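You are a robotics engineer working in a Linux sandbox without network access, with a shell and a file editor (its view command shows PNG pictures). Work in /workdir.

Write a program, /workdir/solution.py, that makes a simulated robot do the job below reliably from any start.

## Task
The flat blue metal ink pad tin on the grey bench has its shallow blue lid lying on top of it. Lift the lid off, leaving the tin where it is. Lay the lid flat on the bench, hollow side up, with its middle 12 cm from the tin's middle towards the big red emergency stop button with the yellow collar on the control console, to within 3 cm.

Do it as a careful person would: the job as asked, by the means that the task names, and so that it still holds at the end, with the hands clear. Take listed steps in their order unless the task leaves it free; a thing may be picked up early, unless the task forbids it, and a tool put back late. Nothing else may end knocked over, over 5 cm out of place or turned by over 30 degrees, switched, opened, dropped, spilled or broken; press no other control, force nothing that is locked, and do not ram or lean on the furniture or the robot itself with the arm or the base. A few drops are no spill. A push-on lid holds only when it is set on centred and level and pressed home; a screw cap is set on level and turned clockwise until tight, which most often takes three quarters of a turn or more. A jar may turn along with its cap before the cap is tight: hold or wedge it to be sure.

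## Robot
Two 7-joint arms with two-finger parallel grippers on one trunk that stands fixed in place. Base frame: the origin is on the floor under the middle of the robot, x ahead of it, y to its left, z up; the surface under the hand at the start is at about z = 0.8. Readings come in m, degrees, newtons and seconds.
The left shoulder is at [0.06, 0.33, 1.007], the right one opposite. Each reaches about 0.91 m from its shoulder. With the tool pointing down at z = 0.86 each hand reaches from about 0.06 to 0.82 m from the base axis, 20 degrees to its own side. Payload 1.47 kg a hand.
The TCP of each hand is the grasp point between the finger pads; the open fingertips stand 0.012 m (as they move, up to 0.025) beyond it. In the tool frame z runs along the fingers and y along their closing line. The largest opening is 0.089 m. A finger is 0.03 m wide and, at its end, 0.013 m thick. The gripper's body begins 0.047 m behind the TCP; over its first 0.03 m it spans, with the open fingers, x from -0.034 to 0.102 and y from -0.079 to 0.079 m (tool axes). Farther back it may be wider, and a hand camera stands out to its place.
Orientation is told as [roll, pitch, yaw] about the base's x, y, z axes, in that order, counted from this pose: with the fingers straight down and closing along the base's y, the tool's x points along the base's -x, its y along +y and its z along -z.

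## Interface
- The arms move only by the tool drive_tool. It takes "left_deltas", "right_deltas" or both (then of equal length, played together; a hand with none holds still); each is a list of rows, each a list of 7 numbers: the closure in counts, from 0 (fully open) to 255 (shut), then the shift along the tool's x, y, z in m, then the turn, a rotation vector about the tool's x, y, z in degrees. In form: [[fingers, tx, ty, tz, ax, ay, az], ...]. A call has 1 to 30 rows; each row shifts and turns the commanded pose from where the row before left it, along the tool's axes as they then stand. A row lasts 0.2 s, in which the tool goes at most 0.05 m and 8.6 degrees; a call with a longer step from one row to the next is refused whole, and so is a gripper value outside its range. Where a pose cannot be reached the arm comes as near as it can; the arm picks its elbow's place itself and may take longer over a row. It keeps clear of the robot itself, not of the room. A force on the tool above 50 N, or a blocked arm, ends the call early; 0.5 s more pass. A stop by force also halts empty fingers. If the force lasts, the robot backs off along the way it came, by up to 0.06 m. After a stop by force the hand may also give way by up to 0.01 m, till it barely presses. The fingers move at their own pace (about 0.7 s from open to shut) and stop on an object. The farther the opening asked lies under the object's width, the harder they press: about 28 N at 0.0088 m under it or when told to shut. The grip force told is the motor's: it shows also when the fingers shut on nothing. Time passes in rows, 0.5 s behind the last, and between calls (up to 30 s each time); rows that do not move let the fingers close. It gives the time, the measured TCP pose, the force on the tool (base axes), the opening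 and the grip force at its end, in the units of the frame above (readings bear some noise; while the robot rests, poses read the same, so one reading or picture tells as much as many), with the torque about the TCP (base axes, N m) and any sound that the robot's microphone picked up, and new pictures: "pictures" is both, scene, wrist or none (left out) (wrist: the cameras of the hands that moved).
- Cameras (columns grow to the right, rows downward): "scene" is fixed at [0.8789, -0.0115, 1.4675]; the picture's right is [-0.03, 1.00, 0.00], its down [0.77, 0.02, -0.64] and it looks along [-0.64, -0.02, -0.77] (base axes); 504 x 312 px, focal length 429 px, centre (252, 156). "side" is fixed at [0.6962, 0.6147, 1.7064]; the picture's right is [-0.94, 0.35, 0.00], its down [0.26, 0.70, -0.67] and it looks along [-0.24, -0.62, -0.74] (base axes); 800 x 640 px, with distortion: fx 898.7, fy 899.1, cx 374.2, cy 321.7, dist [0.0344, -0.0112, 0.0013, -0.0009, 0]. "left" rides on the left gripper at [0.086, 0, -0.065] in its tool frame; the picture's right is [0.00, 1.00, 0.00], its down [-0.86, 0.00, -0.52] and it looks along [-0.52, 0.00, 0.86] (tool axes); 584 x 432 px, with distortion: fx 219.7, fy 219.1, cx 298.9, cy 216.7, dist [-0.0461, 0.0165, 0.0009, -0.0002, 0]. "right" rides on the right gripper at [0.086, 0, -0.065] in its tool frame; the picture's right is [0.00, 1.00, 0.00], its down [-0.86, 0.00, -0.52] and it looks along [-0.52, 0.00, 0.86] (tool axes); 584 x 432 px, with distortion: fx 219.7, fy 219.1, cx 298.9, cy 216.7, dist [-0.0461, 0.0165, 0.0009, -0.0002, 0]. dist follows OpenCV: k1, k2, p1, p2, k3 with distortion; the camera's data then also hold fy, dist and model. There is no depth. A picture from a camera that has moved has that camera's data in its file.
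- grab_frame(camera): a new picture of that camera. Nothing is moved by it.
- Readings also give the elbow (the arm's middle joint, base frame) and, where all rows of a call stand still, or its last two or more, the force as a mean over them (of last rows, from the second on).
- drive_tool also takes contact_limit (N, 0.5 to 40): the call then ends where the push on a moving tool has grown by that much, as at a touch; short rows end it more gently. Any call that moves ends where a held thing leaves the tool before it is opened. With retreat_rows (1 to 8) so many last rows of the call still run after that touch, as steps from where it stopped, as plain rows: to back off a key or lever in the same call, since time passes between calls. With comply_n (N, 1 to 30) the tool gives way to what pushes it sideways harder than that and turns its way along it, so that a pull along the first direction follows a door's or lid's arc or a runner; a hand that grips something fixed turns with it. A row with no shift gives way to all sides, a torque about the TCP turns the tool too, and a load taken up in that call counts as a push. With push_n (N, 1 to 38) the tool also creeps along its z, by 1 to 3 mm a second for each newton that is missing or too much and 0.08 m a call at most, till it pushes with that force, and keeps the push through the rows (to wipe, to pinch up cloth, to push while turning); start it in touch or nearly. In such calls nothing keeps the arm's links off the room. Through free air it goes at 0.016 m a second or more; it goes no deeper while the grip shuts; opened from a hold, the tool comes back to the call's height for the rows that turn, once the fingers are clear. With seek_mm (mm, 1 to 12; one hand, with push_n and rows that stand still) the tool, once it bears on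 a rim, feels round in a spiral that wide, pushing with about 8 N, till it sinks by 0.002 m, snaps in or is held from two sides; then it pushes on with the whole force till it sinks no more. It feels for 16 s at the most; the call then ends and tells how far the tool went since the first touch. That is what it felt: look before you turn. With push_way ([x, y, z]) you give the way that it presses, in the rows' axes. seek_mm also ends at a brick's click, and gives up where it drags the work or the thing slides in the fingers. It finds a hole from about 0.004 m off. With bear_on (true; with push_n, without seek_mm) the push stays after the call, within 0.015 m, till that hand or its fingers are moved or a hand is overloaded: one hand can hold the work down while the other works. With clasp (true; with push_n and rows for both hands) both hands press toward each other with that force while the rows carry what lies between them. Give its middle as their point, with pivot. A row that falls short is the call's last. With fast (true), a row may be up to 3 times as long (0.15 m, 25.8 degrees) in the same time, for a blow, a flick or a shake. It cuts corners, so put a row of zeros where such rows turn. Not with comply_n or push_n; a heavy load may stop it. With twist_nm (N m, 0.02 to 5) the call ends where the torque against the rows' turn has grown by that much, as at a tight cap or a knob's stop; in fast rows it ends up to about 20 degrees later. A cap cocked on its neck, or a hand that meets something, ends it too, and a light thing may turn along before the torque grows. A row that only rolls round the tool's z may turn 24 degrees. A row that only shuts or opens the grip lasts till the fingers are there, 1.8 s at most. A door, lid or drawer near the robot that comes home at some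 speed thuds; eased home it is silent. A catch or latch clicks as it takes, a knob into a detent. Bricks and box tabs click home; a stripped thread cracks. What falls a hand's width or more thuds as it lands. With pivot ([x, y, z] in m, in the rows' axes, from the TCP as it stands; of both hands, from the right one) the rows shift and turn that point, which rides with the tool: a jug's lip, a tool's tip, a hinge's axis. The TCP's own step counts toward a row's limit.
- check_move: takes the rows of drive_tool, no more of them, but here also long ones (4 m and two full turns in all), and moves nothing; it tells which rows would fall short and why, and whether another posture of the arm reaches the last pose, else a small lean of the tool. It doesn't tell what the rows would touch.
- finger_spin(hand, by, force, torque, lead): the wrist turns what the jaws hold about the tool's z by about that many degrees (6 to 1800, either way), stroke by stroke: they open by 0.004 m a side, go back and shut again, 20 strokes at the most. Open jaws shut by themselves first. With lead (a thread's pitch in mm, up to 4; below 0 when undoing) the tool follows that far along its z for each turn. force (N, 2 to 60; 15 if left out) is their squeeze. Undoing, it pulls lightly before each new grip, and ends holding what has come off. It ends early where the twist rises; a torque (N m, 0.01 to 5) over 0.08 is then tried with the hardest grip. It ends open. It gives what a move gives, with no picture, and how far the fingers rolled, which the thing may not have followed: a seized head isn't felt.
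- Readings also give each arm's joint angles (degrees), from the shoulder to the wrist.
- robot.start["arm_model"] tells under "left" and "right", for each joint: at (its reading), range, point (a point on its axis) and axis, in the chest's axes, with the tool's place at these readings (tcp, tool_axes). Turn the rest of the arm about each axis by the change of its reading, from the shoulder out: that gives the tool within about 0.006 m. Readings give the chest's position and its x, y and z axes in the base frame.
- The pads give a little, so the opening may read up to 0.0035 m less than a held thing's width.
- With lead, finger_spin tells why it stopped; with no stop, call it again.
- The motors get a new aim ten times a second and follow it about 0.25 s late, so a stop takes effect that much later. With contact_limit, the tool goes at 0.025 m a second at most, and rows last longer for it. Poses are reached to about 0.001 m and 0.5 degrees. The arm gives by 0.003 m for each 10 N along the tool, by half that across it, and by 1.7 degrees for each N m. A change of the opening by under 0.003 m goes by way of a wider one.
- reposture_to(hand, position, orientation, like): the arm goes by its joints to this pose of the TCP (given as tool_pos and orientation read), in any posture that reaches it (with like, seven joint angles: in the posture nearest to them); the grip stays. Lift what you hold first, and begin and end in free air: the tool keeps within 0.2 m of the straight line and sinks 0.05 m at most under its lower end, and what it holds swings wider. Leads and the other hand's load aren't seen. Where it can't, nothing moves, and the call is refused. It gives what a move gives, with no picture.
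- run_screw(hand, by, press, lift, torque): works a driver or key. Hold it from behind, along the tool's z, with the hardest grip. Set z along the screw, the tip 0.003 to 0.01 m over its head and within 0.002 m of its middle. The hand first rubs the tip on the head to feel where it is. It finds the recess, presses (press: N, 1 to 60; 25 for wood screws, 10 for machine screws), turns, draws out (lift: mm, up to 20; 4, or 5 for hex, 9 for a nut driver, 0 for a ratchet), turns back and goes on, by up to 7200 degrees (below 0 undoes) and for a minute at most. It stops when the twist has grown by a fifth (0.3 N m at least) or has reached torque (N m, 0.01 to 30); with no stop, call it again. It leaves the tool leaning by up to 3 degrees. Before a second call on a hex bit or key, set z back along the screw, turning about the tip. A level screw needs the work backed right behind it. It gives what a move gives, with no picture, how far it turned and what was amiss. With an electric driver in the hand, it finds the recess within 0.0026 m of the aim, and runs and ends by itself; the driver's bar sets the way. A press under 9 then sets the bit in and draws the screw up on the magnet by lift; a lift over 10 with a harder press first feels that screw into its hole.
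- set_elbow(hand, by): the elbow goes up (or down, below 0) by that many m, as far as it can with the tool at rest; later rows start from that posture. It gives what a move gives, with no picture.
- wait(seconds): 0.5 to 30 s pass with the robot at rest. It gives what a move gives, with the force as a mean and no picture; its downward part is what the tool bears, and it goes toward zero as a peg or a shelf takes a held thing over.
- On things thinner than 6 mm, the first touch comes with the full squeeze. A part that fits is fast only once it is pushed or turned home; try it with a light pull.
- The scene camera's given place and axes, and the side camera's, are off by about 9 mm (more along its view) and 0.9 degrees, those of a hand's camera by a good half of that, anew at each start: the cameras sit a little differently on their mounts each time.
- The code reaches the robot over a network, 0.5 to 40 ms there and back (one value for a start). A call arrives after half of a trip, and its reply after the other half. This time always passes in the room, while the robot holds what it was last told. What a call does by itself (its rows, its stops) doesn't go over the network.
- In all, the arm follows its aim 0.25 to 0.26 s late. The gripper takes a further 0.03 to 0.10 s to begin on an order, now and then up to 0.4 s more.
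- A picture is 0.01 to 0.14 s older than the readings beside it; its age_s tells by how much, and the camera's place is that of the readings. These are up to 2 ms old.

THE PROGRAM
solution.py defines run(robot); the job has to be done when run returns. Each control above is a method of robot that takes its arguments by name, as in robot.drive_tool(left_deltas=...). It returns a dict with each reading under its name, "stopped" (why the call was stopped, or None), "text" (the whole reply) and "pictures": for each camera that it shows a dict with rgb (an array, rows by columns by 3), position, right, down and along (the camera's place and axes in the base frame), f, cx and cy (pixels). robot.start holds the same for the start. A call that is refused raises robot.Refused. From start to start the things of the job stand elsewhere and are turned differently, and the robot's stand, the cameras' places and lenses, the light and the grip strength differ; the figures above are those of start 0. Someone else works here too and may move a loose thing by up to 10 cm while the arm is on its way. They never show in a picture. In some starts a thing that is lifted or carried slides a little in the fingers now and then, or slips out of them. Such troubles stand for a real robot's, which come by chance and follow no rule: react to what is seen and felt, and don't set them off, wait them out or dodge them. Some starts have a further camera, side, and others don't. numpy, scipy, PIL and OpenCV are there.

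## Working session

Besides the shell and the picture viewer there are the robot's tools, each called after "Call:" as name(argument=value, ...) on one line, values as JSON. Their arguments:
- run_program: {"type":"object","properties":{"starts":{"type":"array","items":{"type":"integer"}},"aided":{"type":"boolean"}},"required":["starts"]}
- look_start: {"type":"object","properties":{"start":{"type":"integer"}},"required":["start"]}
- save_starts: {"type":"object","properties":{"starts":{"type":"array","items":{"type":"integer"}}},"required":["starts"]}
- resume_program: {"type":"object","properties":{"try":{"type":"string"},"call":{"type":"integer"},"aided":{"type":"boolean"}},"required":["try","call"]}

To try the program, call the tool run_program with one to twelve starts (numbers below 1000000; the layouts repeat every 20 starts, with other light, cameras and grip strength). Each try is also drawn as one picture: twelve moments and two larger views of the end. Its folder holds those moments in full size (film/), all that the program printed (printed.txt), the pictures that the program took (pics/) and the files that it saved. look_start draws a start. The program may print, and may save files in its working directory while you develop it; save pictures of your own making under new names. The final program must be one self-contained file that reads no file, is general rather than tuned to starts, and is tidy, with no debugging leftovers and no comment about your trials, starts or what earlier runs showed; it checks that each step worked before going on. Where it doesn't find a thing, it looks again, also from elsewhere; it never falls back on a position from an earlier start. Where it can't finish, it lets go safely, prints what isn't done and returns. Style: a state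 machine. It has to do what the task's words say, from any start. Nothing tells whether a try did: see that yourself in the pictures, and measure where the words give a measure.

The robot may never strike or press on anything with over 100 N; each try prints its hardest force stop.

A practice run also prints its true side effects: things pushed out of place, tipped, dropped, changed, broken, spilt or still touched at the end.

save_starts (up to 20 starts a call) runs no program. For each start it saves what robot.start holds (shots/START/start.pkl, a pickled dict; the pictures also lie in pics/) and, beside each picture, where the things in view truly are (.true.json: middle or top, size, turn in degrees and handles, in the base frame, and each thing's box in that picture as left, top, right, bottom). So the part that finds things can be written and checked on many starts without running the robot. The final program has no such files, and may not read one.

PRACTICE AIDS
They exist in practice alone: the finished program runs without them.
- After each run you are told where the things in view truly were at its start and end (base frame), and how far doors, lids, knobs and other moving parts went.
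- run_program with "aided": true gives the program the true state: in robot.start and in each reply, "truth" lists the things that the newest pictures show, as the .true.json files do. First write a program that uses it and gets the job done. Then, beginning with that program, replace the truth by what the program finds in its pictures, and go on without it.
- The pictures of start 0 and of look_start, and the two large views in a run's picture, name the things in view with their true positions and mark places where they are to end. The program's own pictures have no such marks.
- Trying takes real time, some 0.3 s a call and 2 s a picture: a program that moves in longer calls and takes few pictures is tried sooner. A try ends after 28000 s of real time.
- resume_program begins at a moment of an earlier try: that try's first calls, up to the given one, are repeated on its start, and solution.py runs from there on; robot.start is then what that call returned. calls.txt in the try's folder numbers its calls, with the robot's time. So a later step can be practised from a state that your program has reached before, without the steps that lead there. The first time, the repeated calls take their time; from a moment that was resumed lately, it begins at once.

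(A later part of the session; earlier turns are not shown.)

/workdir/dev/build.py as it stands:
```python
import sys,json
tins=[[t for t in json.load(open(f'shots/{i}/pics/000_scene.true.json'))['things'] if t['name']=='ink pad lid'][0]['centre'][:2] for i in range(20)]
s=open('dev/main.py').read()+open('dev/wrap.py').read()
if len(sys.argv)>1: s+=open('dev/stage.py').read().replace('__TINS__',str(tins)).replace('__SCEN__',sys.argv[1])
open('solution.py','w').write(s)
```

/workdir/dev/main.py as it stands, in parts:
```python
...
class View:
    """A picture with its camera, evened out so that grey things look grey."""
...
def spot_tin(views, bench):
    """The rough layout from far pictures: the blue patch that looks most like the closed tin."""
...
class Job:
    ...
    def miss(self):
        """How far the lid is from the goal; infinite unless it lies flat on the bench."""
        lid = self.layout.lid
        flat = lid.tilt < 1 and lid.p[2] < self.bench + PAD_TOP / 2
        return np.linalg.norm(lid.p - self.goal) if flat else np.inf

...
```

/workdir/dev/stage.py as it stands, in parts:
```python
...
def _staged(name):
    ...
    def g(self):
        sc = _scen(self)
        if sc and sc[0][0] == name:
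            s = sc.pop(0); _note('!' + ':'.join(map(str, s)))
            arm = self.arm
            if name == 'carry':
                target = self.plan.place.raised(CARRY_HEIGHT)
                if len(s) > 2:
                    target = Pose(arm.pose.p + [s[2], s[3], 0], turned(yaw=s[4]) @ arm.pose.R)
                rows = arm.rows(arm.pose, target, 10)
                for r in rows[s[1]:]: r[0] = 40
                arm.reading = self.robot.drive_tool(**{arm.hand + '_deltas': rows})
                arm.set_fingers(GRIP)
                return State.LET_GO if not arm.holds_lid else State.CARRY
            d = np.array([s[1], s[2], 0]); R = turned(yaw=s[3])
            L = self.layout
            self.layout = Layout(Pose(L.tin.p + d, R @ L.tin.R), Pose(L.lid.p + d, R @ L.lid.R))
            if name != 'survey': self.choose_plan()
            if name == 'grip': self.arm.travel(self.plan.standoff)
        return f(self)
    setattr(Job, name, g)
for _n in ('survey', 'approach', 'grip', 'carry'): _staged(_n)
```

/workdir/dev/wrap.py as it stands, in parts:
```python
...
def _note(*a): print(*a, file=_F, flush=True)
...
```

Call:
run_program(starts=[21,23,25,26,28,29,30,32,34,37,38,39], aided=true)

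```text
start 21: the program ran to its end; ended at 32 s after 27 calls; force stops 0; side effects: none; picture: runs/008_start21/film.png
truly, at the start (base frame, m): ink pad lid middle [0.59, 0.07, 0.815], turned -90.0 degrees; grey bench top top [0.75, -0.32, 0.8], turned -90.0 degrees; ink pad middle [0.59, 0.07, 0.805], turned -90.0 degrees; work carrier middle [0.729, -0.47, 0.837], turned -90.0 degrees
truly, at the end (base frame, m): ink pad lid middle [0.667, -0.022, 0.804], turned -90.0 degrees; grey bench top top [0.75, -0.32, 0.8], turned -90.0 degrees; ink pad middle [0.59, 0.07, 0.805], turned -90.0 degrees; main switch middle [0.968, -0.18, 0.865], turned to 90.0 degrees (shut 0.0, open 90.0); fan switch middle [0.968, -0.245, 0.865], turned to 0.0 degrees (shut 0.0, open 120.0)
truly, parts that move: main switch turns from 0 (shut) to 90 (open) degrees: 90 at the start, 90 to 90 on the way, 90 at the end; fan switch turns from 0 (shut) to 120 (open) degrees: 0 at the start, 0 to 0 on the way, 0 at the end
Done: the lid lies hollow side up, 2 mm from its place.

start 23: the program ran to its end; ended at 31 s after 28 calls; force stops 0; side effects: none; picture: runs/008_start23/film.png
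truly, at the start (base frame, m): ink pad lid middle [0.615, 0.07, 0.815], turned -90.0 degrees; grey bench top top [0.75, -0.32, 0.8], turned -90.0 degrees; ink pad middle [0.615, 0.07, 0.805], turned -90.0 degrees
truly, at the end (base frame, m): ink pad lid middle [0.691, -0.024, 0.804], turned -90.0 degrees; grey bench top top [0.75, -0.32, 0.8], turned -90.0 degrees; ink pad middle [0.615, 0.07, 0.805], turned -90.0 degrees; main switch middle [0.968, -0.18, 0.865], turned to 90.0 degrees (shut 0.0, open 90.0); fan switch middle [0.968, -0.245, 0.865], turned to 0.0 degrees (shut 0.0, open 120.0)
truly, parts that move: main switch turns from 0 (shut) to 90 (open) degrees: 90 at the start, 90 to 90 on the way, 90 at the end; fan switch turns from 0 (shut) to 120 (open) degrees: 0 at the start, 0 to 0 on the way, 0 at the end; belt switch turns from -50 (shut) to 50 (open) degrees: 0 at the start, 0 to 0 on the way, 0 at the end
Done: the lid lies hollow side up, 1 mm from its place.

start 25: the program ran to its end; ended at 29 s after 29 calls; force stops 0; side effects: none; picture: runs/008_start25/film.png
truly, at the start (base frame, m): ink pad lid middle [0.638, 0.12, 0.815], turned -90.0 degrees; grey bench top top [0.65, -0.27, 0.8], turned -90.0 degrees; work carrier middle [0.629, -0.42, 0.837], turned -90.0 degrees; ink pad middle [0.638, 0.12, 0.805], turned -90.0 degrees; dusting brush middle [0.76, -0.392, 0.808], turned -90.0 degrees
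truly, at the end (base frame, m): ink pad lid middle [0.698, 0.017, 0.804], turned -90.0 degrees; grey bench top top [0.65, -0.27, 0.8], turned -90.0 degrees; ink pad middle [0.638, 0.12, 0.805], turned -90.0 degrees; main switch middle [0.868, -0.13, 0.865], turned to 90.0 degrees (shut 0.0, open 90.0); work carrier middle [0.629, -0.42, 0.837], turned -90.0 degrees; fan switch middle [0.868, -0.195, 0.865], turned to 0.0 degrees (shut 0.0, open 120.0); belt switch middle [0.868, -0.263, 0.865], turned to 0.0 degrees (shut -50.0, open 50.0)
truly, parts that move: tester contact arm turns from 0 (shut) to 150 (open) degrees: 150 at the start, 150 to 150 on the way, 150 at the end; main switch turns from 0 (shut) to 90 (open) degrees: 90 at the start, 90 to 90 on the way, 90 at the end; fan switch turns from 0 (shut) to 120 (open) degrees: 0 at the start, 0 to 0 on the way, 0 at the end; belt switch turns from -50 (shut) to 50 (open) degrees: 0 at the start, 0 to 0 on the way, 0 at the end; table direction switch turns from 0 (shut) to 90 (open) degrees: 0 at the start, 0 to 0 on the way, 0 at the end; reset button slides from 0 (shut) to 4 (open) mm: -0 at the start, -0 to -0 on the way, -0 at the end; index button slides from 0 (shut) to 4 (open) mm: -0 at the start, -0 to -0 on the way, -0 at the end
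Done: the lid lies hollow side up, 1 mm from its place.

start 26: the program ran to its end; ended at 30 s after 28 calls; force stops 0; side effects: none; picture: runs/008_start26/film.png
truly, at the start (base frame, m): ink pad lid middle [0.631, 0.07, 0.815], turned -90.0 degrees; grey bench top top [0.75, -0.32, 0.8], turned -90.0 degrees; ink pad middle [0.631, 0.07, 0.805], turned -90.0 degrees
truly, at the end (base frame, m): ink pad lid middle [0.704, -0.024, 0.804], turned -115.0 degrees; grey bench top top [0.75, -0.32, 0.8], turned -90.0 degrees; ink pad middle [0.631, 0.07, 0.805], turned -90.0 degrees
truly, parts that move: main switch turns from 0 (shut) to 90 (open) degrees: 90 at the start, 90 to 90 on the way, 90 at the end; table direction switch turns from 0 (shut) to 90 (open) degrees: 0 at the start, 0 to 0 on the way, 0 at the end
Done: the lid lies hollow side up, 1 mm from its place.

start 28: the program ran to its end; ended at 31 s after 29 calls; force stops 0; side effects: none; picture: runs/008_start28/film.png
truly, at the start (base frame, m): ink pad lid middle [0.559, 0.07, 0.815], turned -90.0 degrees; grey bench top top [0.65, -0.32, 0.8], turned -90.0 degrees; ink pad middle [0.559, 0.07, 0.805], turned -90.0 degrees
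truly, at the end (base frame, m): ink pad lid middle [0.629, -0.028, 0.804], turned -90.0 degrees; grey bench top top [0.65, -0.32, 0.8], turned -90.0 degrees; ink pad middle [0.559, 0.07, 0.805], turned -90.0 degrees; main switch middle [0.868, -0.18, 0.865], turned to 90.0 degrees (shut 0.0, open 90.0); fan switch middle [0.868, -0.245, 0.865], turned to 0.0 degrees (shut 0.0, open 120.0); belt switch middle [0.868, -0.313, 0.865], turned to 0.0 degrees (shut -50.0, open 50.0)
truly, parts that move: tester contact arm turns from 0 (shut) to 150 (open) degrees: 150 at the start, 150 to 150 on the way, 150 at the end; table direction switch turns from 0 (shut) to 90 (open) degrees: 0 at the start, 0 to 0 on the way, 0 at the end; main switch turns from 0 (shut) to 90 (open) degrees: 90 at the start, 90 to 90 on the way, 90 at the end; fan switch turns from 0 (shut) to 120 (open) degrees: 0 at the start, 0 to 0 on the way, 0 at the end; belt switch turns from -50 (shut) to 50 (open) degrees: 0 at the start, 0 to 0 on the way, 0 at the end
Done: the lid lies hollow side up, 1 mm from its place.

start 29: the program ran to its end; ended at 31 s after 30 calls; force stops 0; side effects: none; picture: runs/008_start29/film.png
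truly, at the start (base frame, m): ink pad lid middle [0.645, 0.127, 0.815], turned -90.0 degrees; grey bench top top [0.7, -0.32, 0.8], turned -90.0 degrees; ink pad middle [0.645, 0.127, 0.805], turned -90.0 degrees
truly, at the end (base frame, m): ink pad lid middle [0.706, 0.023, 0.804], turned -66.0 degrees; grey bench top top [0.7, -0.32, 0.8], turned -90.0 degrees; ink pad middle [0.645, 0.127, 0.805], turned -90.0 degrees; work carrier middle [0.679, -0.47, 0.837], turned -90.0 degrees; fan switch middle [0.918, -0.245, 0.865], turned to 0.0 degrees (shut 0.0, open 120.0)
truly, parts that move: tester contact arm turns from 0 (shut) to 150 (open) degrees: 150 at the start, 150 to 150 on the way, 150 at the end; main switch turns from 0 (shut) to 90 (open) degrees: 90 at the start, 90 to 90 on the way, 90 at the end; fan switch turns from 0 (shut) to 120 (open) degrees: 0 at the start, 0 to 0 on the way, 0 at the end; belt switch turns from -50 (shut) to 50 (open) degrees: 0 at the start, 0 to 0 on the way, 0 at the end
Done: the lid lies hollow side up, 3 mm from its place.

start 30: the program ran to its end; ended at 32 s after 30 calls; force stops 0; side effects: none; picture: runs/008_start30/film.png
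truly, at the start (base frame, m): ink pad lid middle [0.648, 0.12, 0.815], turned -90.0 degrees; grey bench top top [0.75, -0.27, 0.8], turned -90.0 degrees; ink pad middle [0.648, 0.12, 0.805], turned -90.0 degrees; work carrier middle [0.729, -0.42, 0.837], turned -90.0 degrees
truly, at the end (base frame, m): ink pad lid middle [0.718, 0.025, 0.804], turned -65.0 degrees; grey bench top top [0.75, -0.27, 0.8], turned -90.0 degrees; ink pad middle [0.648, 0.12, 0.805], turned -90.0 degrees; fan switch middle [0.968, -0.195, 0.865], turned to 0.0 degrees (shut 0.0, open 120.0); work carrier middle [0.729, -0.42, 0.837], turned -90.0 degrees
truly, parts that move: main switch turns from 0 (shut) to 90 (open) degrees: 90 at the start, 90 to 90 on the way, 90 at the end; fan switch turns from 0 (shut) to 120 (open) degrees: 0 at the start, 0 to 0 on the way, 0 at the end; belt switch turns from -50 (shut) to 50 (open) degrees: 0 at the start, 0 to 0 on the way, 0 at the end; table direction switch turns from 0 (shut) to 90 (open) degrees: 0 at the start, 0 to 0 on the way, 0 at the end
Done: the lid lies hollow side up, 2 mm from its place.

start 32: the program ran to its end; ended at 30 s after 29 calls; force stops 0; side effects: none; picture: runs/008_start32/film.png
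truly, at the start (base frame, m): ink pad lid middle [0.548, 0.12, 0.815], turned -90.0 degrees; grey bench top top [0.75, -0.27, 0.8], turned -90.0 degrees; ink pad middle [0.548, 0.12, 0.805], turned -90.0 degrees
truly, at the end (base frame, m): ink pad lid middle [0.63, 0.032, 0.804], turned -90.0 degrees; grey bench top top [0.75, -0.27, 0.8], turned -90.0 degrees; ink pad middle [0.548, 0.12, 0.805], turned -90.0 degrees; work carrier middle [0.729, -0.42, 0.837], turned -90.0 degrees
truly, parts that move: main switch turns from 0 (shut) to 90 (open) degrees: 90 at the start, 90 to 90 on the way, 90 at the end; fan switch turns from 0 (shut) to 120 (open) degrees: 0 at the start, 0 to 0 on the way, 0 at the end; belt switch turns from -50 (shut) to 50 (open) degrees: 0 at the start, 0 to 0 on the way, 0 at the end
Done: the lid lies hollow side up, 2 mm from its place.

start 34: the program ran to its end; ended at 31 s after 28 calls; force stops 0; side effects: none; picture: runs/008_start34/film.png
truly, at the start (base frame, m): ink pad lid middle [0.58, 0.12, 0.815], turned -90.0 degrees; grey bench top top [0.75, -0.27, 0.8], turned -90.0 degrees; ink pad middle [0.58, 0.12, 0.805], turned -90.0 degrees
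truly, at the end (base frame, m): ink pad lid middle [0.66, 0.03, 0.804], turned -89.0 degrees; grey bench top top [0.75, -0.27, 0.8], turned -90.0 degrees; ink pad middle [0.58, 0.12, 0.805], turned -90.0 degrees; work carrier middle [0.729, -0.42, 0.837], turned -90.0 degrees
truly, parts that move: main switch turns from 0 (shut) to 90 (open) degrees: 90 at the start, 90 to 90 on the way, 90 at the end; fan switch turns from 0 (shut) to 120 (open) degrees: 0 at the start, 0 to 0 on the way, 0 at the end; belt switch turns from -50 (shut) to 50 (open) degrees: 0 at the start, 0 to 0 on the way, 0 at the end
Done: the lid lies hollow side up, 2 mm from its place.

start 37: the program ran to its end; ended at 31 s after 28 calls; force stops 0; side effects: none; picture: runs/008_start37/film.png
truly, at the start (base frame, m): ink pad lid middle [0.645, 0.083, 0.815], turned -90.0 degrees; grey bench top top [0.7, -0.37, 0.8], turned -90.0 degrees; ink pad middle [0.645, 0.083, 0.805], turned -90.0 degrees
truly, at the end (base frame, m): ink pad lid middle [0.707, -0.021, 0.804], turned -90.0 degrees; grey bench top top [0.7, -0.37, 0.8], turned -90.0 degrees; ink pad middle [0.645, 0.083, 0.805], turned -90.0 degrees; main switch middle [0.918, -0.23, 0.865], turned to 90.0 degrees (shut 0.0, open 90.0); fan switch middle [0.918, -0.295, 0.865], turned to 0.0 degrees (shut 0.0, open 120.0)
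truly, parts that move: tester contact arm turns from 0 (shut) to 150 (open) degrees: 150 at the start, 150 to 150 on the way, 150 at the end; main switch turns from 0 (shut) to 90 (open) degrees: 90 at the start, 90 to 90 on the way, 90 at the end; fan switch turns from 0 (shut) to 120 (open) degrees: 0 at the start, 0 to 0 on the way, 0 at the end; belt switch turns from -50 (shut) to 50 (open) degrees: 0 at the start, 0 to 0 on the way, 0 at the end
Done: the lid lies hollow side up, 1 mm from its place.

start 38: the program ran to its end; ended at 31 s after 29 calls; force stops 0; side effects: none; picture: runs/008_start38/film.png
truly, at the start (base frame, m): ink pad lid middle [0.561, 0.07, 0.815], turned -90.0 degrees; grey bench top top [0.75, -0.32, 0.8], turned -90.0 degrees; ink pad middle [0.561, 0.07, 0.805], turned -90.0 degrees
truly, at the end (base frame, m): ink pad lid middle [0.641, -0.019, 0.804], turned -90.0 degrees; grey bench top top [0.75, -0.32, 0.8], turned -90.0 degrees; ink pad middle [0.561, 0.07, 0.805], turned -90.0 degrees; main switch middle [0.968, -0.18, 0.865], turned to 90.0 degrees (shut 0.0, open 90.0)
truly, parts that move: main switch turns from 0 (shut) to 90 (open) degrees: 90 at the start, 90 to 90 on the way, 90 at the end
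Done: the lid lies hollow side up, 1 mm from its place.

start 39: the program ran to its end; ended at 31 s after 28 calls; force stops 0; side effects: none; picture: runs/008_start39/film.png
truly, at the start (base frame, m): ink pad lid middle [0.626, 0.12, 0.815], turned -90.0 degrees; grey bench top top [0.65, -0.27, 0.8], turned -90.0 degrees; ink pad middle [0.626, 0.12, 0.805], turned -90.0 degrees
truly, at the end (base frame, m): ink pad lid middle [0.688, 0.016, 0.804], turned -90.0 degrees; grey bench top top [0.65, -0.27, 0.8], turned -90.0 degrees; ink pad middle [0.626, 0.12, 0.805], turned -90.0 degrees; main switch middle [0.868, -0.13, 0.865], turned to 90.0 degrees (shut 0.0, open 90.0); work carrier middle [0.629, -0.42, 0.837], turned -90.0 degrees; fan switch middle [0.868, -0.195, 0.865], turned to 0.0 degrees (shut 0.0, open 120.0); belt switch middle [0.868, -0.263, 0.865], turned to 0.0 degrees (shut -50.0, open 50.0)
truly, parts that move: tester contact arm turns from 0 (shut) to 150 (open) degrees: 150 at the start, 150 to 150 on the way, 150 at the end; main switch turns from 0 (shut) to 90 (open) degrees: 90 at the start, 90 to 90 on the way, 90 at the end; fan switch turns from 0 (shut) to 120 (open) degrees: 0 at the start, 0 to 0 on the way, 0 at the end; belt switch turns from -50 (shut) to 50 (open) degrees: 0 at the start, 0 to 0 on the way, 0 at the end; table direction switch turns from 0 (shut) to 90 (open) degrees: 0 at the start, 0 to 0 on the way, 0 at the end; reset button slides from 0 (shut) to 4 (open) mm: -0 at the start, -0 to -0 on the way, -0 at the end; index button slides from 0 (shut) to 4 (open) mm: -0 at the start, -0 to -0 on the way, -0 at the end
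Done: the lid lies hollow side up, 2 mm from its place.
```

```bash
cd /workdir && python dev/sum.py 008
```

```text
008_start21 FT FB.. S. A. G. right,180,0,0,0 L. C D O S. | mark 13 d 120 z 0.804 tin moved 0
008_start23 FT FB.. S. A. G. right,180,0,0,0 L. C D O S. | mark 11 d 121 z 0.804 tin moved 0
008_start25 FT FB.. S. A. G. left,0,10,0,0 L. C D O S. | mark 8 d 119 z 0.804 tin moved 0
008_start26 FT FB.. S. A. G. right,180,10,0,-25 L. C D O S. | mark 8 d 119 z 0.804 tin moved 0
008_start28 FT FB.. S. A. G. right,180,0,0,0 L. C D O S. | mark 4 d 120 z 0.804 tin moved 0
008_start29 FT FB.. S. A. G. left,0,10,0,25 L. C D O S. | mark 7 d 121 z 0.804 tin moved 0
008_start30 FT FB.. S. A. G. left,0,10,0,25 L. C D O S. | mark 6 d 118 z 0.804 tin moved 0
008_start32 FT FB.. S. A. G. left,0,0,0,0 L. C D O S. | mark 19 d 120 z 0.804 tin moved 0
008_start34 FT FB.. S. A. G. left,0,0,0,0 L. C D O S. | mark 16 d 120 z 0.804 tin moved 0
008_start37 FT FB.. S. A. G. right,180,10,0,0 L. C D O S. | mark 6 d 121 z 0.804 tin moved 0
008_start38 FT FB.. S. A. G. right,180,0,0,0 L. C D O S. | mark 17 d 120 z 0.804 tin moved 0
008_start39 FT FB.. S. A. G. left,0,0,0,0 L. C D O S. | mark 6 d 121 z 0.804 tin moved 0
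```

Call:
save_starts(starts=[44,64,84,104,124,49,69,89,109,129,50,70,90,110,130,46,66,86,57,77])

```text
shots/44: start.pkl, pics/000_scene.true.json, pics/000_right.true.json, pics/000_left.true.json, pics/000_side.true.json
shots/64: start.pkl, pics/000_scene.true.json, pics/000_right.true.json, pics/000_left.true.json, pics/000_side.true.json
shots/84: start.pkl, pics/000_scene.true.json, pics/000_right.true.json, pics/000_left.true.json, pics/000_side.true.json
shots/104: start.pkl, pics/000_scene.true.json, pics/000_right.true.json, pics/000_left.true.json, pics/000_side.true.json
shots/124: start.pkl, pics/000_scene.true.json, pics/000_right.true.json, pics/000_left.true.json, pics/000_side.true.json
shots/49: start.pkl, pics/000_scene.true.json, pics/000_right.true.json, pics/000_left.true.json, pics/000_side.true.json
shots/69: start.pkl, pics/000_scene.true.json, pics/000_right.true.json, pics/000_left.true.json, pics/000_side.true.json
shots/89: start.pkl, pics/000_scene.true.json, pics/000_right.true.json, pics/000_left.true.json, pics/000_side.true.json
shots/109: start.pkl, pics/000_scene.true.json, pics/000_right.true.json, pics/000_left.true.json, pics/000_side.true.json
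shots/129: start.pkl, pics/000_scene.true.json, pics/000_right.true.json, pics/000_left.true.json, pics/000_side.true.json
shots/50: start.pkl, pics/000_scene.true.json, pics/000_right.true.json, pics/000_left.true.json, pics/000_side.true.json
shots/70: start.pkl, pics/000_scene.true.json, pics/000_right.true.json, pics/000_left.true.json, pics/000_side.true.json
shots/90: start.pkl, pics/000_scene.true.json, pics/000_right.true.json, pics/000_left.true.json, pics/000_side.true.json
shots/110: start.pkl, pics/000_scene.true.json, pics/000_right.true.json, pics/000_left.true.json, pics/000_side.true.json
shots/130: start.pkl, pics/000_scene.true.json, pics/000_right.true.json, pics/000_left.true.json, pics/000_side.true.json
shots/46: start.pkl, pics/000_scene.true.json, pics/000_right.true.json, pics/000_left.true.json, pics/000_side.true.json
shots/66: start.pkl, pics/000_scene.true.json, pics/000_right.true.json, pics/000_left.true.json, pics/000_side.true.json
shots/86: start.pkl, pics/000_scene.true.json, pics/000_right.true.json, pics/000_left.true.json, pics/000_side.true.json
shots/57: start.pkl, pics/000_scene.true.json, pics/000_right.true.json, pics/000_left.true.json, pics/000_side.true.json
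shots/77: start.pkl, pics/000_scene.true.json, pics/000_right.true.json, pics/000_left.true.json, pics/000_side.true.json
```

Call:
save_starts(starts=[144,164,184,204,149,169,189,209,150,170,190,210,106,126,146,97,117,137,45,65])

```text
shots/144: start.pkl, pics/000_scene.true.json, pics/000_right.true.json, pics/000_left.true.json, pics/000_side.true.json
shots/164: start.pkl, pics/000_scene.true.json, pics/000_right.true.json, pics/000_left.true.json, pics/000_side.true.json
shots/184: start.pkl, pics/000_scene.true.json, pics/000_right.true.json, pics/000_left.true.json, pics/000_side.true.json
shots/204: start.pkl, pics/000_scene.true.json, pics/000_right.true.json, pics/000_left.true.json, pics/000_side.true.json
shots/149: start.pkl, pics/000_scene.true.json, pics/000_right.true.json, pics/000_left.true.json, pics/000_side.true.json
shots/169: start.pkl, pics/000_scene.true.json, pics/000_right.true.json, pics/000_left.true.json, pics/000_side.true.json
shots/189: start.pkl, pics/000_scene.true.json, pics/000_right.true.json, pics/000_left.true.json, pics/000_side.true.json
shots/209: start.pkl, pics/000_scene.true.json, pics/000_right.true.json, pics/000_left.true.json, pics/000_side.true.json
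shots/150: start.pkl, pics/000_scene.true.json, pics/000_right.true.json, pics/000_left.true.json, pics/000_side.true.json
shots/170: start.pkl, pics/000_scene.true.json, pics/000_right.true.json, pics/000_left.true.json, pics/000_side.true.json
shots/190: start.pkl, pics/000_scene.true.json, pics/000_right.true.json, pics/000_left.true.json, pics/000_side.true.json
shots/210: start.pkl, pics/000_scene.true.json, pics/000_right.true.json, pics/000_left.true.json, pics/000_side.true.json
shots/106: start.pkl, pics/000_scene.true.json, pics/000_right.true.json, pics/000_left.true.json, pics/000_side.true.json
shots/126: start.pkl, pics/000_scene.true.json, pics/000_right.true.json, pics/000_left.true.json, pics/000_side.true.json
shots/146: start.pkl, pics/000_scene.true.json, pics/000_right.true.json, pics/000_left.true.json, pics/000_side.true.json
shots/97: start.pkl, pics/000_scene.true.json, pics/000_right.true.json, pics/000_left.true.json, pics/000_side.true.json
shots/117: start.pkl, pics/000_scene.true.json, pics/000_right.true.json, pics/000_left.true.json, pics/000_side.true.json
shots/137: start.pkl, pics/000_scene.true.json, pics/000_right.true.json, pics/000_left.true.json, pics/000_side.true.json
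shots/45: start.pkl, pics/000_scene.true.json, pics/000_right.true.json, pics/000_left.true.json, pics/000_side.true.json
shots/65: start.pkl, pics/000_scene.true.json, pics/000_right.true.json, pics/000_left.true.json, pics/000_side.true.json
```

```bash
cd /workdir && cat > dev/t15.py <<'E'
import sys; sys.path.insert(0,'dev')
from main import *
import pickle,glob,json,os
np.set_printoptions(suppress=True,precision=0,linewidth=200)
for i in sorted(int(x) for x in os.listdir('shots')):
    s=pickle.load(open(f'shots/{i}/start.pkl','rb'))
    o=''
    if i>=20:
        T=[t for f in glob.glob(f'shots/{i}/pics/*.true.json') for t in json.load(open(f))['things'] if t['name']=='ink pad lid']
        L=spot_tin([View(p) for p in s['pictures'].values()],0.8)
        o='NONE' if L is None else f'{np.linalg.norm((L.tin.p-T[0]["centre"])[:2])*1000:.0f}mm'
    lj,rj=np.array(s['left_joint angles']),np.array(s['right_joint angles'])
    odd=('L' if not -175<lj[6]<-100 else '')+('R' if not -175<rj[6]<-100 else '')
    print(i,i%20,o,len(s['pictures']),odd,*((lj,rj) if odd else ()), end='\n' if odd else ' | ')
E
python dev/t15.py
```

```text
0 0  4  | 1 1  4  | 2 2  4  | 3 3  4  | 4 4  4  | 5 5  4  | 6 6  4  | 7 7  4  | 8 8  4  | 9 9  4  | 10 10  4  | 11 11  4  | 12 12  4 L [-67. -38.  54. 122.  30.  84. 157.] [  68.  -12.  -38.  122.   -8.   68. -147.]
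13 13  4  | 14 14  4  | 15 15  4  | 16 16  4  | 17 17  4  | 18 18  4  | 19 19  4  | 44 4 7mm 4  | 45 5 2mm 4  | 46 6 8mm 4  | 49 9 12mm 4  | 50 10 8mm 4  | 57 17 13mm 4  | 64 4 4mm 4  | 65 5 10mm 4  | 66 6 2mm 4  | 69 9 7mm 4  | 70 10 18mm 4  | 77 17 8mm 4  | 84 4 8mm 4  | 86 6 6mm 4  | 89 9 7mm 4  | 90 10 7mm 4  | 97 17 14mm 4  | 104 4 14mm 4  | 106 6 4mm 4  | 109 9 12mm 4  | 110 10 8mm 4  | 117 17 19mm 4  | 124 4 10mm 4  | 126 6 10mm 4  | 129 9 8mm 4  | 130 10 3mm 4  | 137 17 13mm 4  | 144 4 13mm 4  | 146 6 12mm 4  | 149 9 12mm 4  | 150 10 4mm 4  | 164 4 3mm 4  | 169 9 8mm 4  | 170 10 9mm 4  | 184 4 9mm 4  | 189 9 14mm 4  | 190 10 6mm 4  | 204 4 16mm 4  | 209 9 7mm 4  | 210 10 8mm 4  | 
```

```bash
cd /workdir && cat > dev/t15.py <<'E'
import sys; sys.path.insert(0,'dev')
from main import *
import pickle,glob,json,os
np.set_printoptions(suppress=True,precision=2,linewidth=200)
J={'left':[],'right':[]}; I=sorted(int(x) for x in os.listdir('shots')); miss=[]; P=[]
for i in I:
    s=pickle.load(open(f'shots/{i}/start.pkl','rb'))
    T=[t for f in glob.glob(f'shots/{i}/pics/*.true.json') for t in json.load(open(f))['things'] if t['name']=='ink pad lid']
    for cams in (['scene'],['scene','left','right']):
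        L=spot_tin([View(s['pictures'][c]) for c in cams],0.8)
        if L is None or np.linalg.norm((L.tin.p-T[0]["centre"])[:2])>0.04: miss.append((i,len(cams),None if L is None else L.tin.p))
    for h in J: J[h].append(s[h+'_joint angles'])
    P.append([*s['left_tool_pos'],*s['right_tool_pos'],*s['left_orientation'],*s['right_orientation'],*s['chest position']])
print(miss); print(np.min(P,0),np.max(P,0),sep='\n')
for h in J:
    A=np.array(J[h]); m=np.median(A,0); print(h,m,[(i,a.round().tolist()) for i,a in zip(I,A) if abs(a-m).max()>45])
print(s['arm_model']['left']['range'])
E
python dev/t15.py
```

```text
[]
[ 0.35  0.12  1.    0.35 -0.3   1.    0.   -0.1  -0.1   0.   -0.1  -0.1  -0.   -0.    1.01]
[ 0.48  0.31  1.11  0.53 -0.06  1.11  0.1   0.1   0.    0.    0.    0.    0.    0.    1.01]
left [  61.05  -26.4   -28.    121.5   -12.     81.15 -151.  ] [(12, [-67.0, -38.0, 54.0, 122.0, 30.0, 84.0, 157.0])]
right [  59.4   -19.7   -22.8   117.2    -8.2    78.25 -140.8 ] [(2, [-81.0, 29.0, 100.0, 110.0, -30.0, 77.0, -153.0]), (45, [102.0, -31.0, -68.0, 117.0, -29.0, 77.0, -135.0])]
[[-175.0, 175.0], [-116.0, 118.0], [-175.0, 175.0], [-3.0, 181.0], [-175.0, 175.0], [-95.0, 178.0], [-175.0, 175.0]]
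```

```bash
cd /workdir && python - <<'E'
s=open('dev/stage.py').read()
s=s.replace("            arm = self.arm\n","""            arm = self.arm
            if name == 'find_tin':
                for h in s[1:]:
                    a = self.arms[h]
                    like, pos = {'left': ([-67, -38, 54, 122, 30, 84, 157], __L12__), 'right': ([-81, 29, 100, 110, -30, 77, -153], __R2__)}[h]
                    a.reading = self.robot.reposture_to(hand=h, position=pos, orientation=[0, 0, 0], like=like)
                    _note('   ', a.reading[h + '_joint angles'])
                return f(self)
""")
import pickle
s=s.replace('__L12__',str(pickle.load(open('shots/12/start.pkl','rb'))['left_tool_pos'])).replace('__R2__',str(pickle.load(open('shots/2/start.pkl','rb'))['right_tool_pos']))
s=s.replace("for _n in ('survey',","for _n in ('find_tin', 'survey',")
open('dev/stage.py','w').write(s)
E
python dev/build.py "{4:[('find_tin','left')],9:[('find_tin','left')],10:[('find_tin','left')],6:[('find_tin','right')],17:[('find_tin','right')],3:[('find_tin','right','left')]}"
```

```text
(no output)
```

Call:
run_program(starts=[44,49,50,46,57,23], aided=true)

```text
start 44: the program ran to its end; ended at 55 s after 46 calls; force stops 0; side effects: none; picture: runs/011_start44/film.png
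truly, at the start (base frame, m): ink pad lid middle [0.645, 0.156, 0.815], turned -90.0 degrees; grey bench top top [0.7, -0.27, 0.8], turned -90.0 degrees; work carrier middle [0.679, -0.42, 0.837], turned -90.0 degrees; ink pad middle [0.645, 0.156, 0.805], turned -90.0 degrees
truly, at the end (base frame, m): ink pad lid middle [0.707, 0.055, 0.804], turned -95.0 degrees; grey bench top top [0.7, -0.27, 0.8], turned -90.0 degrees; ink pad middle [0.645, 0.156, 0.805], turned -90.0 degrees; main switch middle [0.918, -0.13, 0.865], turned to 90.0 degrees (shut 0.0, open 90.0); work carrier middle [0.679, -0.42, 0.837], turned -90.0 degrees; fan switch middle [0.918, -0.195, 0.865], turned to 0.0 degrees (shut 0.0, open 120.0)
truly, parts that move: tester contact arm turns from 0 (shut) to 150 (open) degrees: 150 at the start, 150 to 150 on the way, 150 at the end; main switch turns from 0 (shut) to 90 (open) degrees: 90 at the start, 90 to 90 on the way, 90 at the end; fan switch turns from 0 (shut) to 120 (open) degrees: 0 at the start, 0 to 0 on the way, 0 at the end; belt switch turns from -50 (shut) to 50 (open) degrees: 0 at the start, 0 to 0 on the way, 0 at the end; table direction switch turns from 0 (shut) to 90 (open) degrees: 0 at the start, 0 to 0 on the way, 0 at the end
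Done: the lid lies hollow side up, 1 mm from its place.

start 49: the program ran to its end; ended at 39 s after 31 calls; force stops 0; side effects: none; picture: runs/011_start49/film.png
truly, at the start (base frame, m): ink pad lid middle [0.645, 0.127, 0.815], turned -90.0 degrees; grey bench top top [0.7, -0.32, 0.8], turned -90.0 degrees; ink pad middle [0.645, 0.127, 0.805], turned -90.0 degrees
truly, at the end (base frame, m): ink pad lid middle [0.707, 0.024, 0.804], turned -90.0 degrees; grey bench top top [0.7, -0.32, 0.8], turned -90.0 degrees; ink pad middle [0.645, 0.127, 0.805], turned -90.0 degrees; main switch middle [0.918, -0.18, 0.865], turned to 90.0 degrees (shut 0.0, open 90.0); work carrier middle [0.679, -0.47, 0.837], turned -90.0 degrees; fan switch middle [0.918, -0.245, 0.865], turned to 0.0 degrees (shut 0.0, open 120.0)
truly, parts that move: tester contact arm turns from 0 (shut) to 150 (open) degrees: 150 at the start, 150 to 150 on the way, 150 at the end; main switch turns from 0 (shut) to 90 (open) degrees: 90 at the start, 90 to 90 on the way, 90 at the end; fan switch turns from 0 (shut) to 120 (open) degrees: 0 at the start, 0 to 0 on the way, 0 at the end; belt switch turns from -50 (shut) to 50 (open) degrees: 0 at the start, 0 to 0 on the way, 0 at the end
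Done: the lid lies hollow side up, 1 mm from its place.

start 50: the program ran to its end; ended at 38 s after 30 calls; force stops 0; side effects: none; picture: runs/011_start50/film.png
truly, at the start (base frame, m): ink pad lid middle [0.648, 0.12, 0.815], turned -90.0 degrees; grey bench top top [0.75, -0.27, 0.8], turned -90.0 degrees; ink pad middle [0.648, 0.12, 0.805], turned -90.0 degrees
truly, at the end (base frame, m): ink pad lid middle [0.718, 0.023, 0.804], turned -64.0 degrees; grey bench top top [0.75, -0.27, 0.8], turned -90.0 degrees; ink pad middle [0.648, 0.12, 0.805], turned -90.0 degrees; main switch middle [0.968, -0.13, 0.865], turned to 90.0 degrees (shut 0.0, open 90.0); fan switch middle [0.968, -0.195, 0.865], turned to 0.0 degrees (shut 0.0, open 120.0); work carrier middle [0.729, -0.42, 0.837], turned -90.0 degrees
truly, parts that move: main switch turns from 0 (shut) to 90 (open) degrees: 90 at the start, 90 to 90 on the way, 90 at the end; fan switch turns from 0 (shut) to 120 (open) degrees: 0 at the start, 0 to 0 on the way, 0 at the end; belt switch turns from -50 (shut) to 50 (open) degrees: 0 at the start, 0 to 0 on the way, 0 at the end; table direction switch turns from 0 (shut) to 90 (open) degrees: 0 at the start, 0 to 0 on the way, 0 at the end
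Done: the lid lies hollow side up, 1 mm from its place.

start 46: the program ran to its end; ended at 38 s after 29 calls; force stops 0; side effects: none; picture: runs/011_start46/film.png
truly, at the start (base frame, m): ink pad lid middle [0.631, 0.07, 0.815], turned -90.0 degrees; grey bench top top [0.75, -0.32, 0.8], turned -90.0 degrees; ink pad middle [0.631, 0.07, 0.805], turned -90.0 degrees
truly, at the end (base frame, m): ink pad lid middle [0.705, -0.025, 0.804], turned -90.0 degrees; grey bench top top [0.75, -0.32, 0.8], turned -90.0 degrees; ink pad middle [0.631, 0.07, 0.805], turned -90.0 degrees; main switch middle [0.968, -0.18, 0.865], turned to 90.0 degrees (shut 0.0, open 90.0); fan switch middle [0.968, -0.245, 0.865], turned to 0.0 degrees (shut 0.0, open 120.0)
truly, parts that move: main switch turns from 0 (shut) to 90 (open) degrees: 90 at the start, 90 to 90 on the way, 90 at the end; table direction switch turns from 0 (shut) to 90 (open) degrees: 0 at the start, 0 to 0 on the way, 0 at the end; fan switch turns from 0 (shut) to 120 (open) degrees: 0 at the start, 0 to 0 on the way, 0 at the end
Done: the lid lies hollow side up, 1 mm from its place.

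start 57: the program ran to its end; ended at 36 s after 29 calls; force stops 0; side effects: none; picture: runs/011_start57/film.png
truly, at the start (base frame, m): ink pad lid middle [0.645, 0.083, 0.815], turned -90.0 degrees; grey bench top top [0.7, -0.37, 0.8], turned -90.0 degrees; ink pad middle [0.645, 0.083, 0.805], turned -90.0 degrees
truly, at the end (base frame, m): ink pad lid middle [0.707, -0.021, 0.804], turned -91.0 degrees; grey bench top top [0.7, -0.37, 0.8], turned -90.0 degrees; ink pad middle [0.645, 0.083, 0.805], turned -90.0 degrees; main switch middle [0.918, -0.23, 0.865], turned to 90.0 degrees (shut 0.0, open 90.0); fan switch middle [0.918, -0.295, 0.865], turned to 0.0 degrees (shut 0.0, open 120.0)
truly, parts that move: fan switch turns from 0 (shut) to 120 (open) degrees: 0 at the start, 0 to 0 on the way, 0 at the end; main switch turns from 0 (shut) to 90 (open) degrees: 90 at the start, 90 to 90 on the way, 90 at the end; belt switch turns from -50 (shut) to 50 (open) degrees: 0 at the start, 0 to 0 on the way, 0 at the end; table direction switch turns from 0 (shut) to 90 (open) degrees: 0 at the start, 0 to 0 on the way, 0 at the end; tester contact arm turns from 0 (shut) to 150 (open) degrees: 150 at the start, 150 to 150 on the way, 150 at the end
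Done: the lid lies hollow side up, 1 mm from its place.

start 23: the program ran to its end; ended at 42 s after 30 calls; force stops 0; side effects: none; picture: runs/011_start23/film.png
truly, at the start (base frame, m): ink pad lid middle [0.615, 0.07, 0.815], turned -90.0 degrees; grey bench top top [0.75, -0.32, 0.8], turned -90.0 degrees; ink pad middle [0.615, 0.07, 0.805], turned -90.0 degrees
truly, at the end (base frame, m): ink pad lid middle [0.69, -0.024, 0.804], turned -90.0 degrees; grey bench top top [0.75, -0.32, 0.8], turned -90.0 degrees; ink pad middle [0.615, 0.07, 0.805], turned -90.0 degrees; main switch middle [0.968, -0.18, 0.865], turned to 90.0 degrees (shut 0.0, open 90.0); fan switch middle [0.968, -0.245, 0.865], turned to 0.0 degrees (shut 0.0, open 120.0)
truly, parts that move: main switch turns from 0 (shut) to 90 (open) degrees: 90 at the start, 90 to 90 on the way, 90 at the end; fan switch turns from 0 (shut) to 120 (open) degrees: 0 at the start, 0 to 0 on the way, 0 at the end; belt switch turns from -50 (shut) to 50 (open) degrees: 0 at the start, 0 to 0 on the way, 0 at the end
Done: the lid lies hollow side up, 1 mm from its place.
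```

```bash
cd /workdir && python dev/sum.py 009; for i in 44 49 50 46 57 23; do grep -A3 '^!' runs/009_start$i/notes.txt | grep '^    \['; grep 'check' runs/009_start$i/notes.txt | grep -v 'every row' | cut -c1-220; done
```

```text
grep: runs/009_start44/notes.txt: No such file or directory
grep: runs/009_start44/notes.txt: No such file or directory
grep: runs/009_start49/notes.txt: No such file or directory
grep: runs/009_start49/notes.txt: No such file or directory
grep: runs/009_start50/notes.txt: No such file or directory
grep: runs/009_start50/notes.txt: No such file or directory
grep: runs/009_start46/notes.txt: No such file or directory
grep: runs/009_start46/notes.txt: No such file or directory
grep: runs/009_start57/notes.txt: No such file or directory
grep: runs/009_start57/notes.txt: No such file or directory
grep: runs/009_start23/notes.txt: No such file or directory
grep: runs/009_start23/notes.txt: No such file or directory
```

```bash
cd /workdir && python dev/sum.py 011; for i in 44 49 50 46 57 23; do grep -A4 '^!' runs/011_start$i/notes.txt | grep '^    \['; grep 'check' runs/011_start$i/notes.txt | grep -v 'every row' | cut -c1-220; done; sed -n '/^GRIP/,$p' runs/011_start44/notes.txt | cut -c1-200 | head -22
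```

```text
011_start23 !find_tin:right:left FT FB.. S. A. G. right,180,0,0,0 L. C D O S. | mark 10 d 120 z 0.804 tin moved 0
011_start44 !find_tin:left FT FB.. S. A. G. left,180,-10,0,0 L. C (slip) O S. A. G. left,180,-20,0,0 L. C D O S. | mark 5 d 119 z 0.804 tin moved 0
011_start46 !find_tin:right FT FB.. S. A. G. right,180,10,0,0 L. C D O S. | mark 9 d 120 z 0.804 tin moved 0
011_start49 !find_tin:left FT FB.. S. A. G. left,180,-10,0,0 L. C D O S. | mark 6 d 120 z 0.804 tin moved 0
011_start50 !find_tin:left FT FB.. S. A. G. left,180,-10,0,25 L. C D O S. | mark 4 d 120 z 0.804 tin moved 0
011_start57 !find_tin:right FT FB.. S. A. G. right,180,10,0,0 L. C D O S. | mark 6 d 121 z 0.804 tin moved 0
    [-65.3, -37.0, 53.0, 121.7, 28.9, 83.6, 157.8]
    [-64.8, -36.5, 52.7, 121.8, 28.5, 83.4, 158.2]
    [-64.8, -36.9, 52.7, 121.8, 28.5, 83.4, 158.2]
    [-81.3, 30.7, 100.2, 110.6, -30.9, 77.1, -151.9]
    [-80.5, 30.7, 99.7, 110.3, -31.1, 77.5, -151.9]
    [-80.8, 30.5, 99.9, 110.5, -31.1, 77.2, -152.1]
    [-65.2, -37.3, 52.9, 121.8, 29.0, 83.6, 158.0]
GRIP
  16 drive_tool left 2 36 [0.6446, 0.163, 0.8485] [-0.1, -9.9, -89.8] gap 0.0761 F [0.0, -0.3, 1.1] t 20.5  
  17 drive_tool left 7 36 [0.6436, 0.1604, 0.8278] [-0.1, -9.9, -89.9] gap 0.0761 F [-0.9, 0.3, -0.1] t 22.4  
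  18 grab left ink pad lid:[0.645, 0.156, 0.815],-90.0,0 ink pad:[0.645, 0.156, 0.805],-90.0,0
  19 drive_tool left 1 115 [0.6436, 0.1603, 0.828] [-0.1, -9.8, -89.9] gap 0.062 F [-0.2, -0.5, -0.5] t 23.6  
    tin [0.6448 0.1556 0.8   ] 90.2 lid [0.6448 0.1556 0.811 ] 90.2 0.0 plan ('left', 180, -10, 0, 0) mount [ 0.004   0.0028 -0.0069]
LIFT
  20 drive_tool left 5 115 [0.6444, 0.16, 0.848] [-0.1, -9.9, -89.9] gap 0.062 F [0.5, 0.2, -0.2] t 25.1  
  21 grab left ink pad lid:[0.644, 0.156, 0.834],-90.0,2 ink pad:[0.645, 0.156, 0.805],-90.0,0
CARRY
  22 drive_tool left 8 115 [0.7064, 0.0588, 0.8481] [0.1, -10.3, -90.0] gap 0.0491 F [0.2, -0.1, 0.0] t 27.9 stopped in row 8 (left hand): the held thing left the tool; the commanded pose is now the m
LET_GO
  23 drive_tool left 1 36 [0.7064, 0.0588, 0.8481] [0.1, -10.3, -90.0] gap 0.0758 F [0.3, -0.5, 0.3] t 28.8  
  24 drive_tool left 3 36 [0.7064, 0.0636, 0.8777] [0.1, -10.3, -90.0] gap 0.0758 F [-0.4, 0.3, -0.3] t 29.9  
  25 drive_tool left 1 0 [0.7061, 0.0643, 0.8892] [0.1, -10.3, -90.0] gap 0.0888 F [0.1, 0.2, 0.4] t 30.6  
SURVEY
  26 drive_tool left 4 0 [0.6453, 0.1557, 0.9705] [0.1, 0.0, -90.1] gap 0.0888 F [-0.2, 0.5, 1.0] t 32.0  
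  27 grab left ink pad lid:[0.688, 0.093, 0.811],-95.0,13 ink pad:[0.645, 0.156, 0.805],-90.0,0
  28 check left_deltas every row is in reach
    tin [0.6439 0.1587 0.7992] 90.0 lid [0.6862 0.0966 0.8073] 85.5 13.2 plan ('left', 180, -20, 0, 0) mount [ 0.0044  0.0032 -0.007 ]
APPROACH
  29 drive_tool left 4 0 [0.6687, 0.1242, 0.9157] [-14.0, -18.2, -89.7] gap 0.0888 F [0.3, 1.0, -0.5] t 34.2  
```

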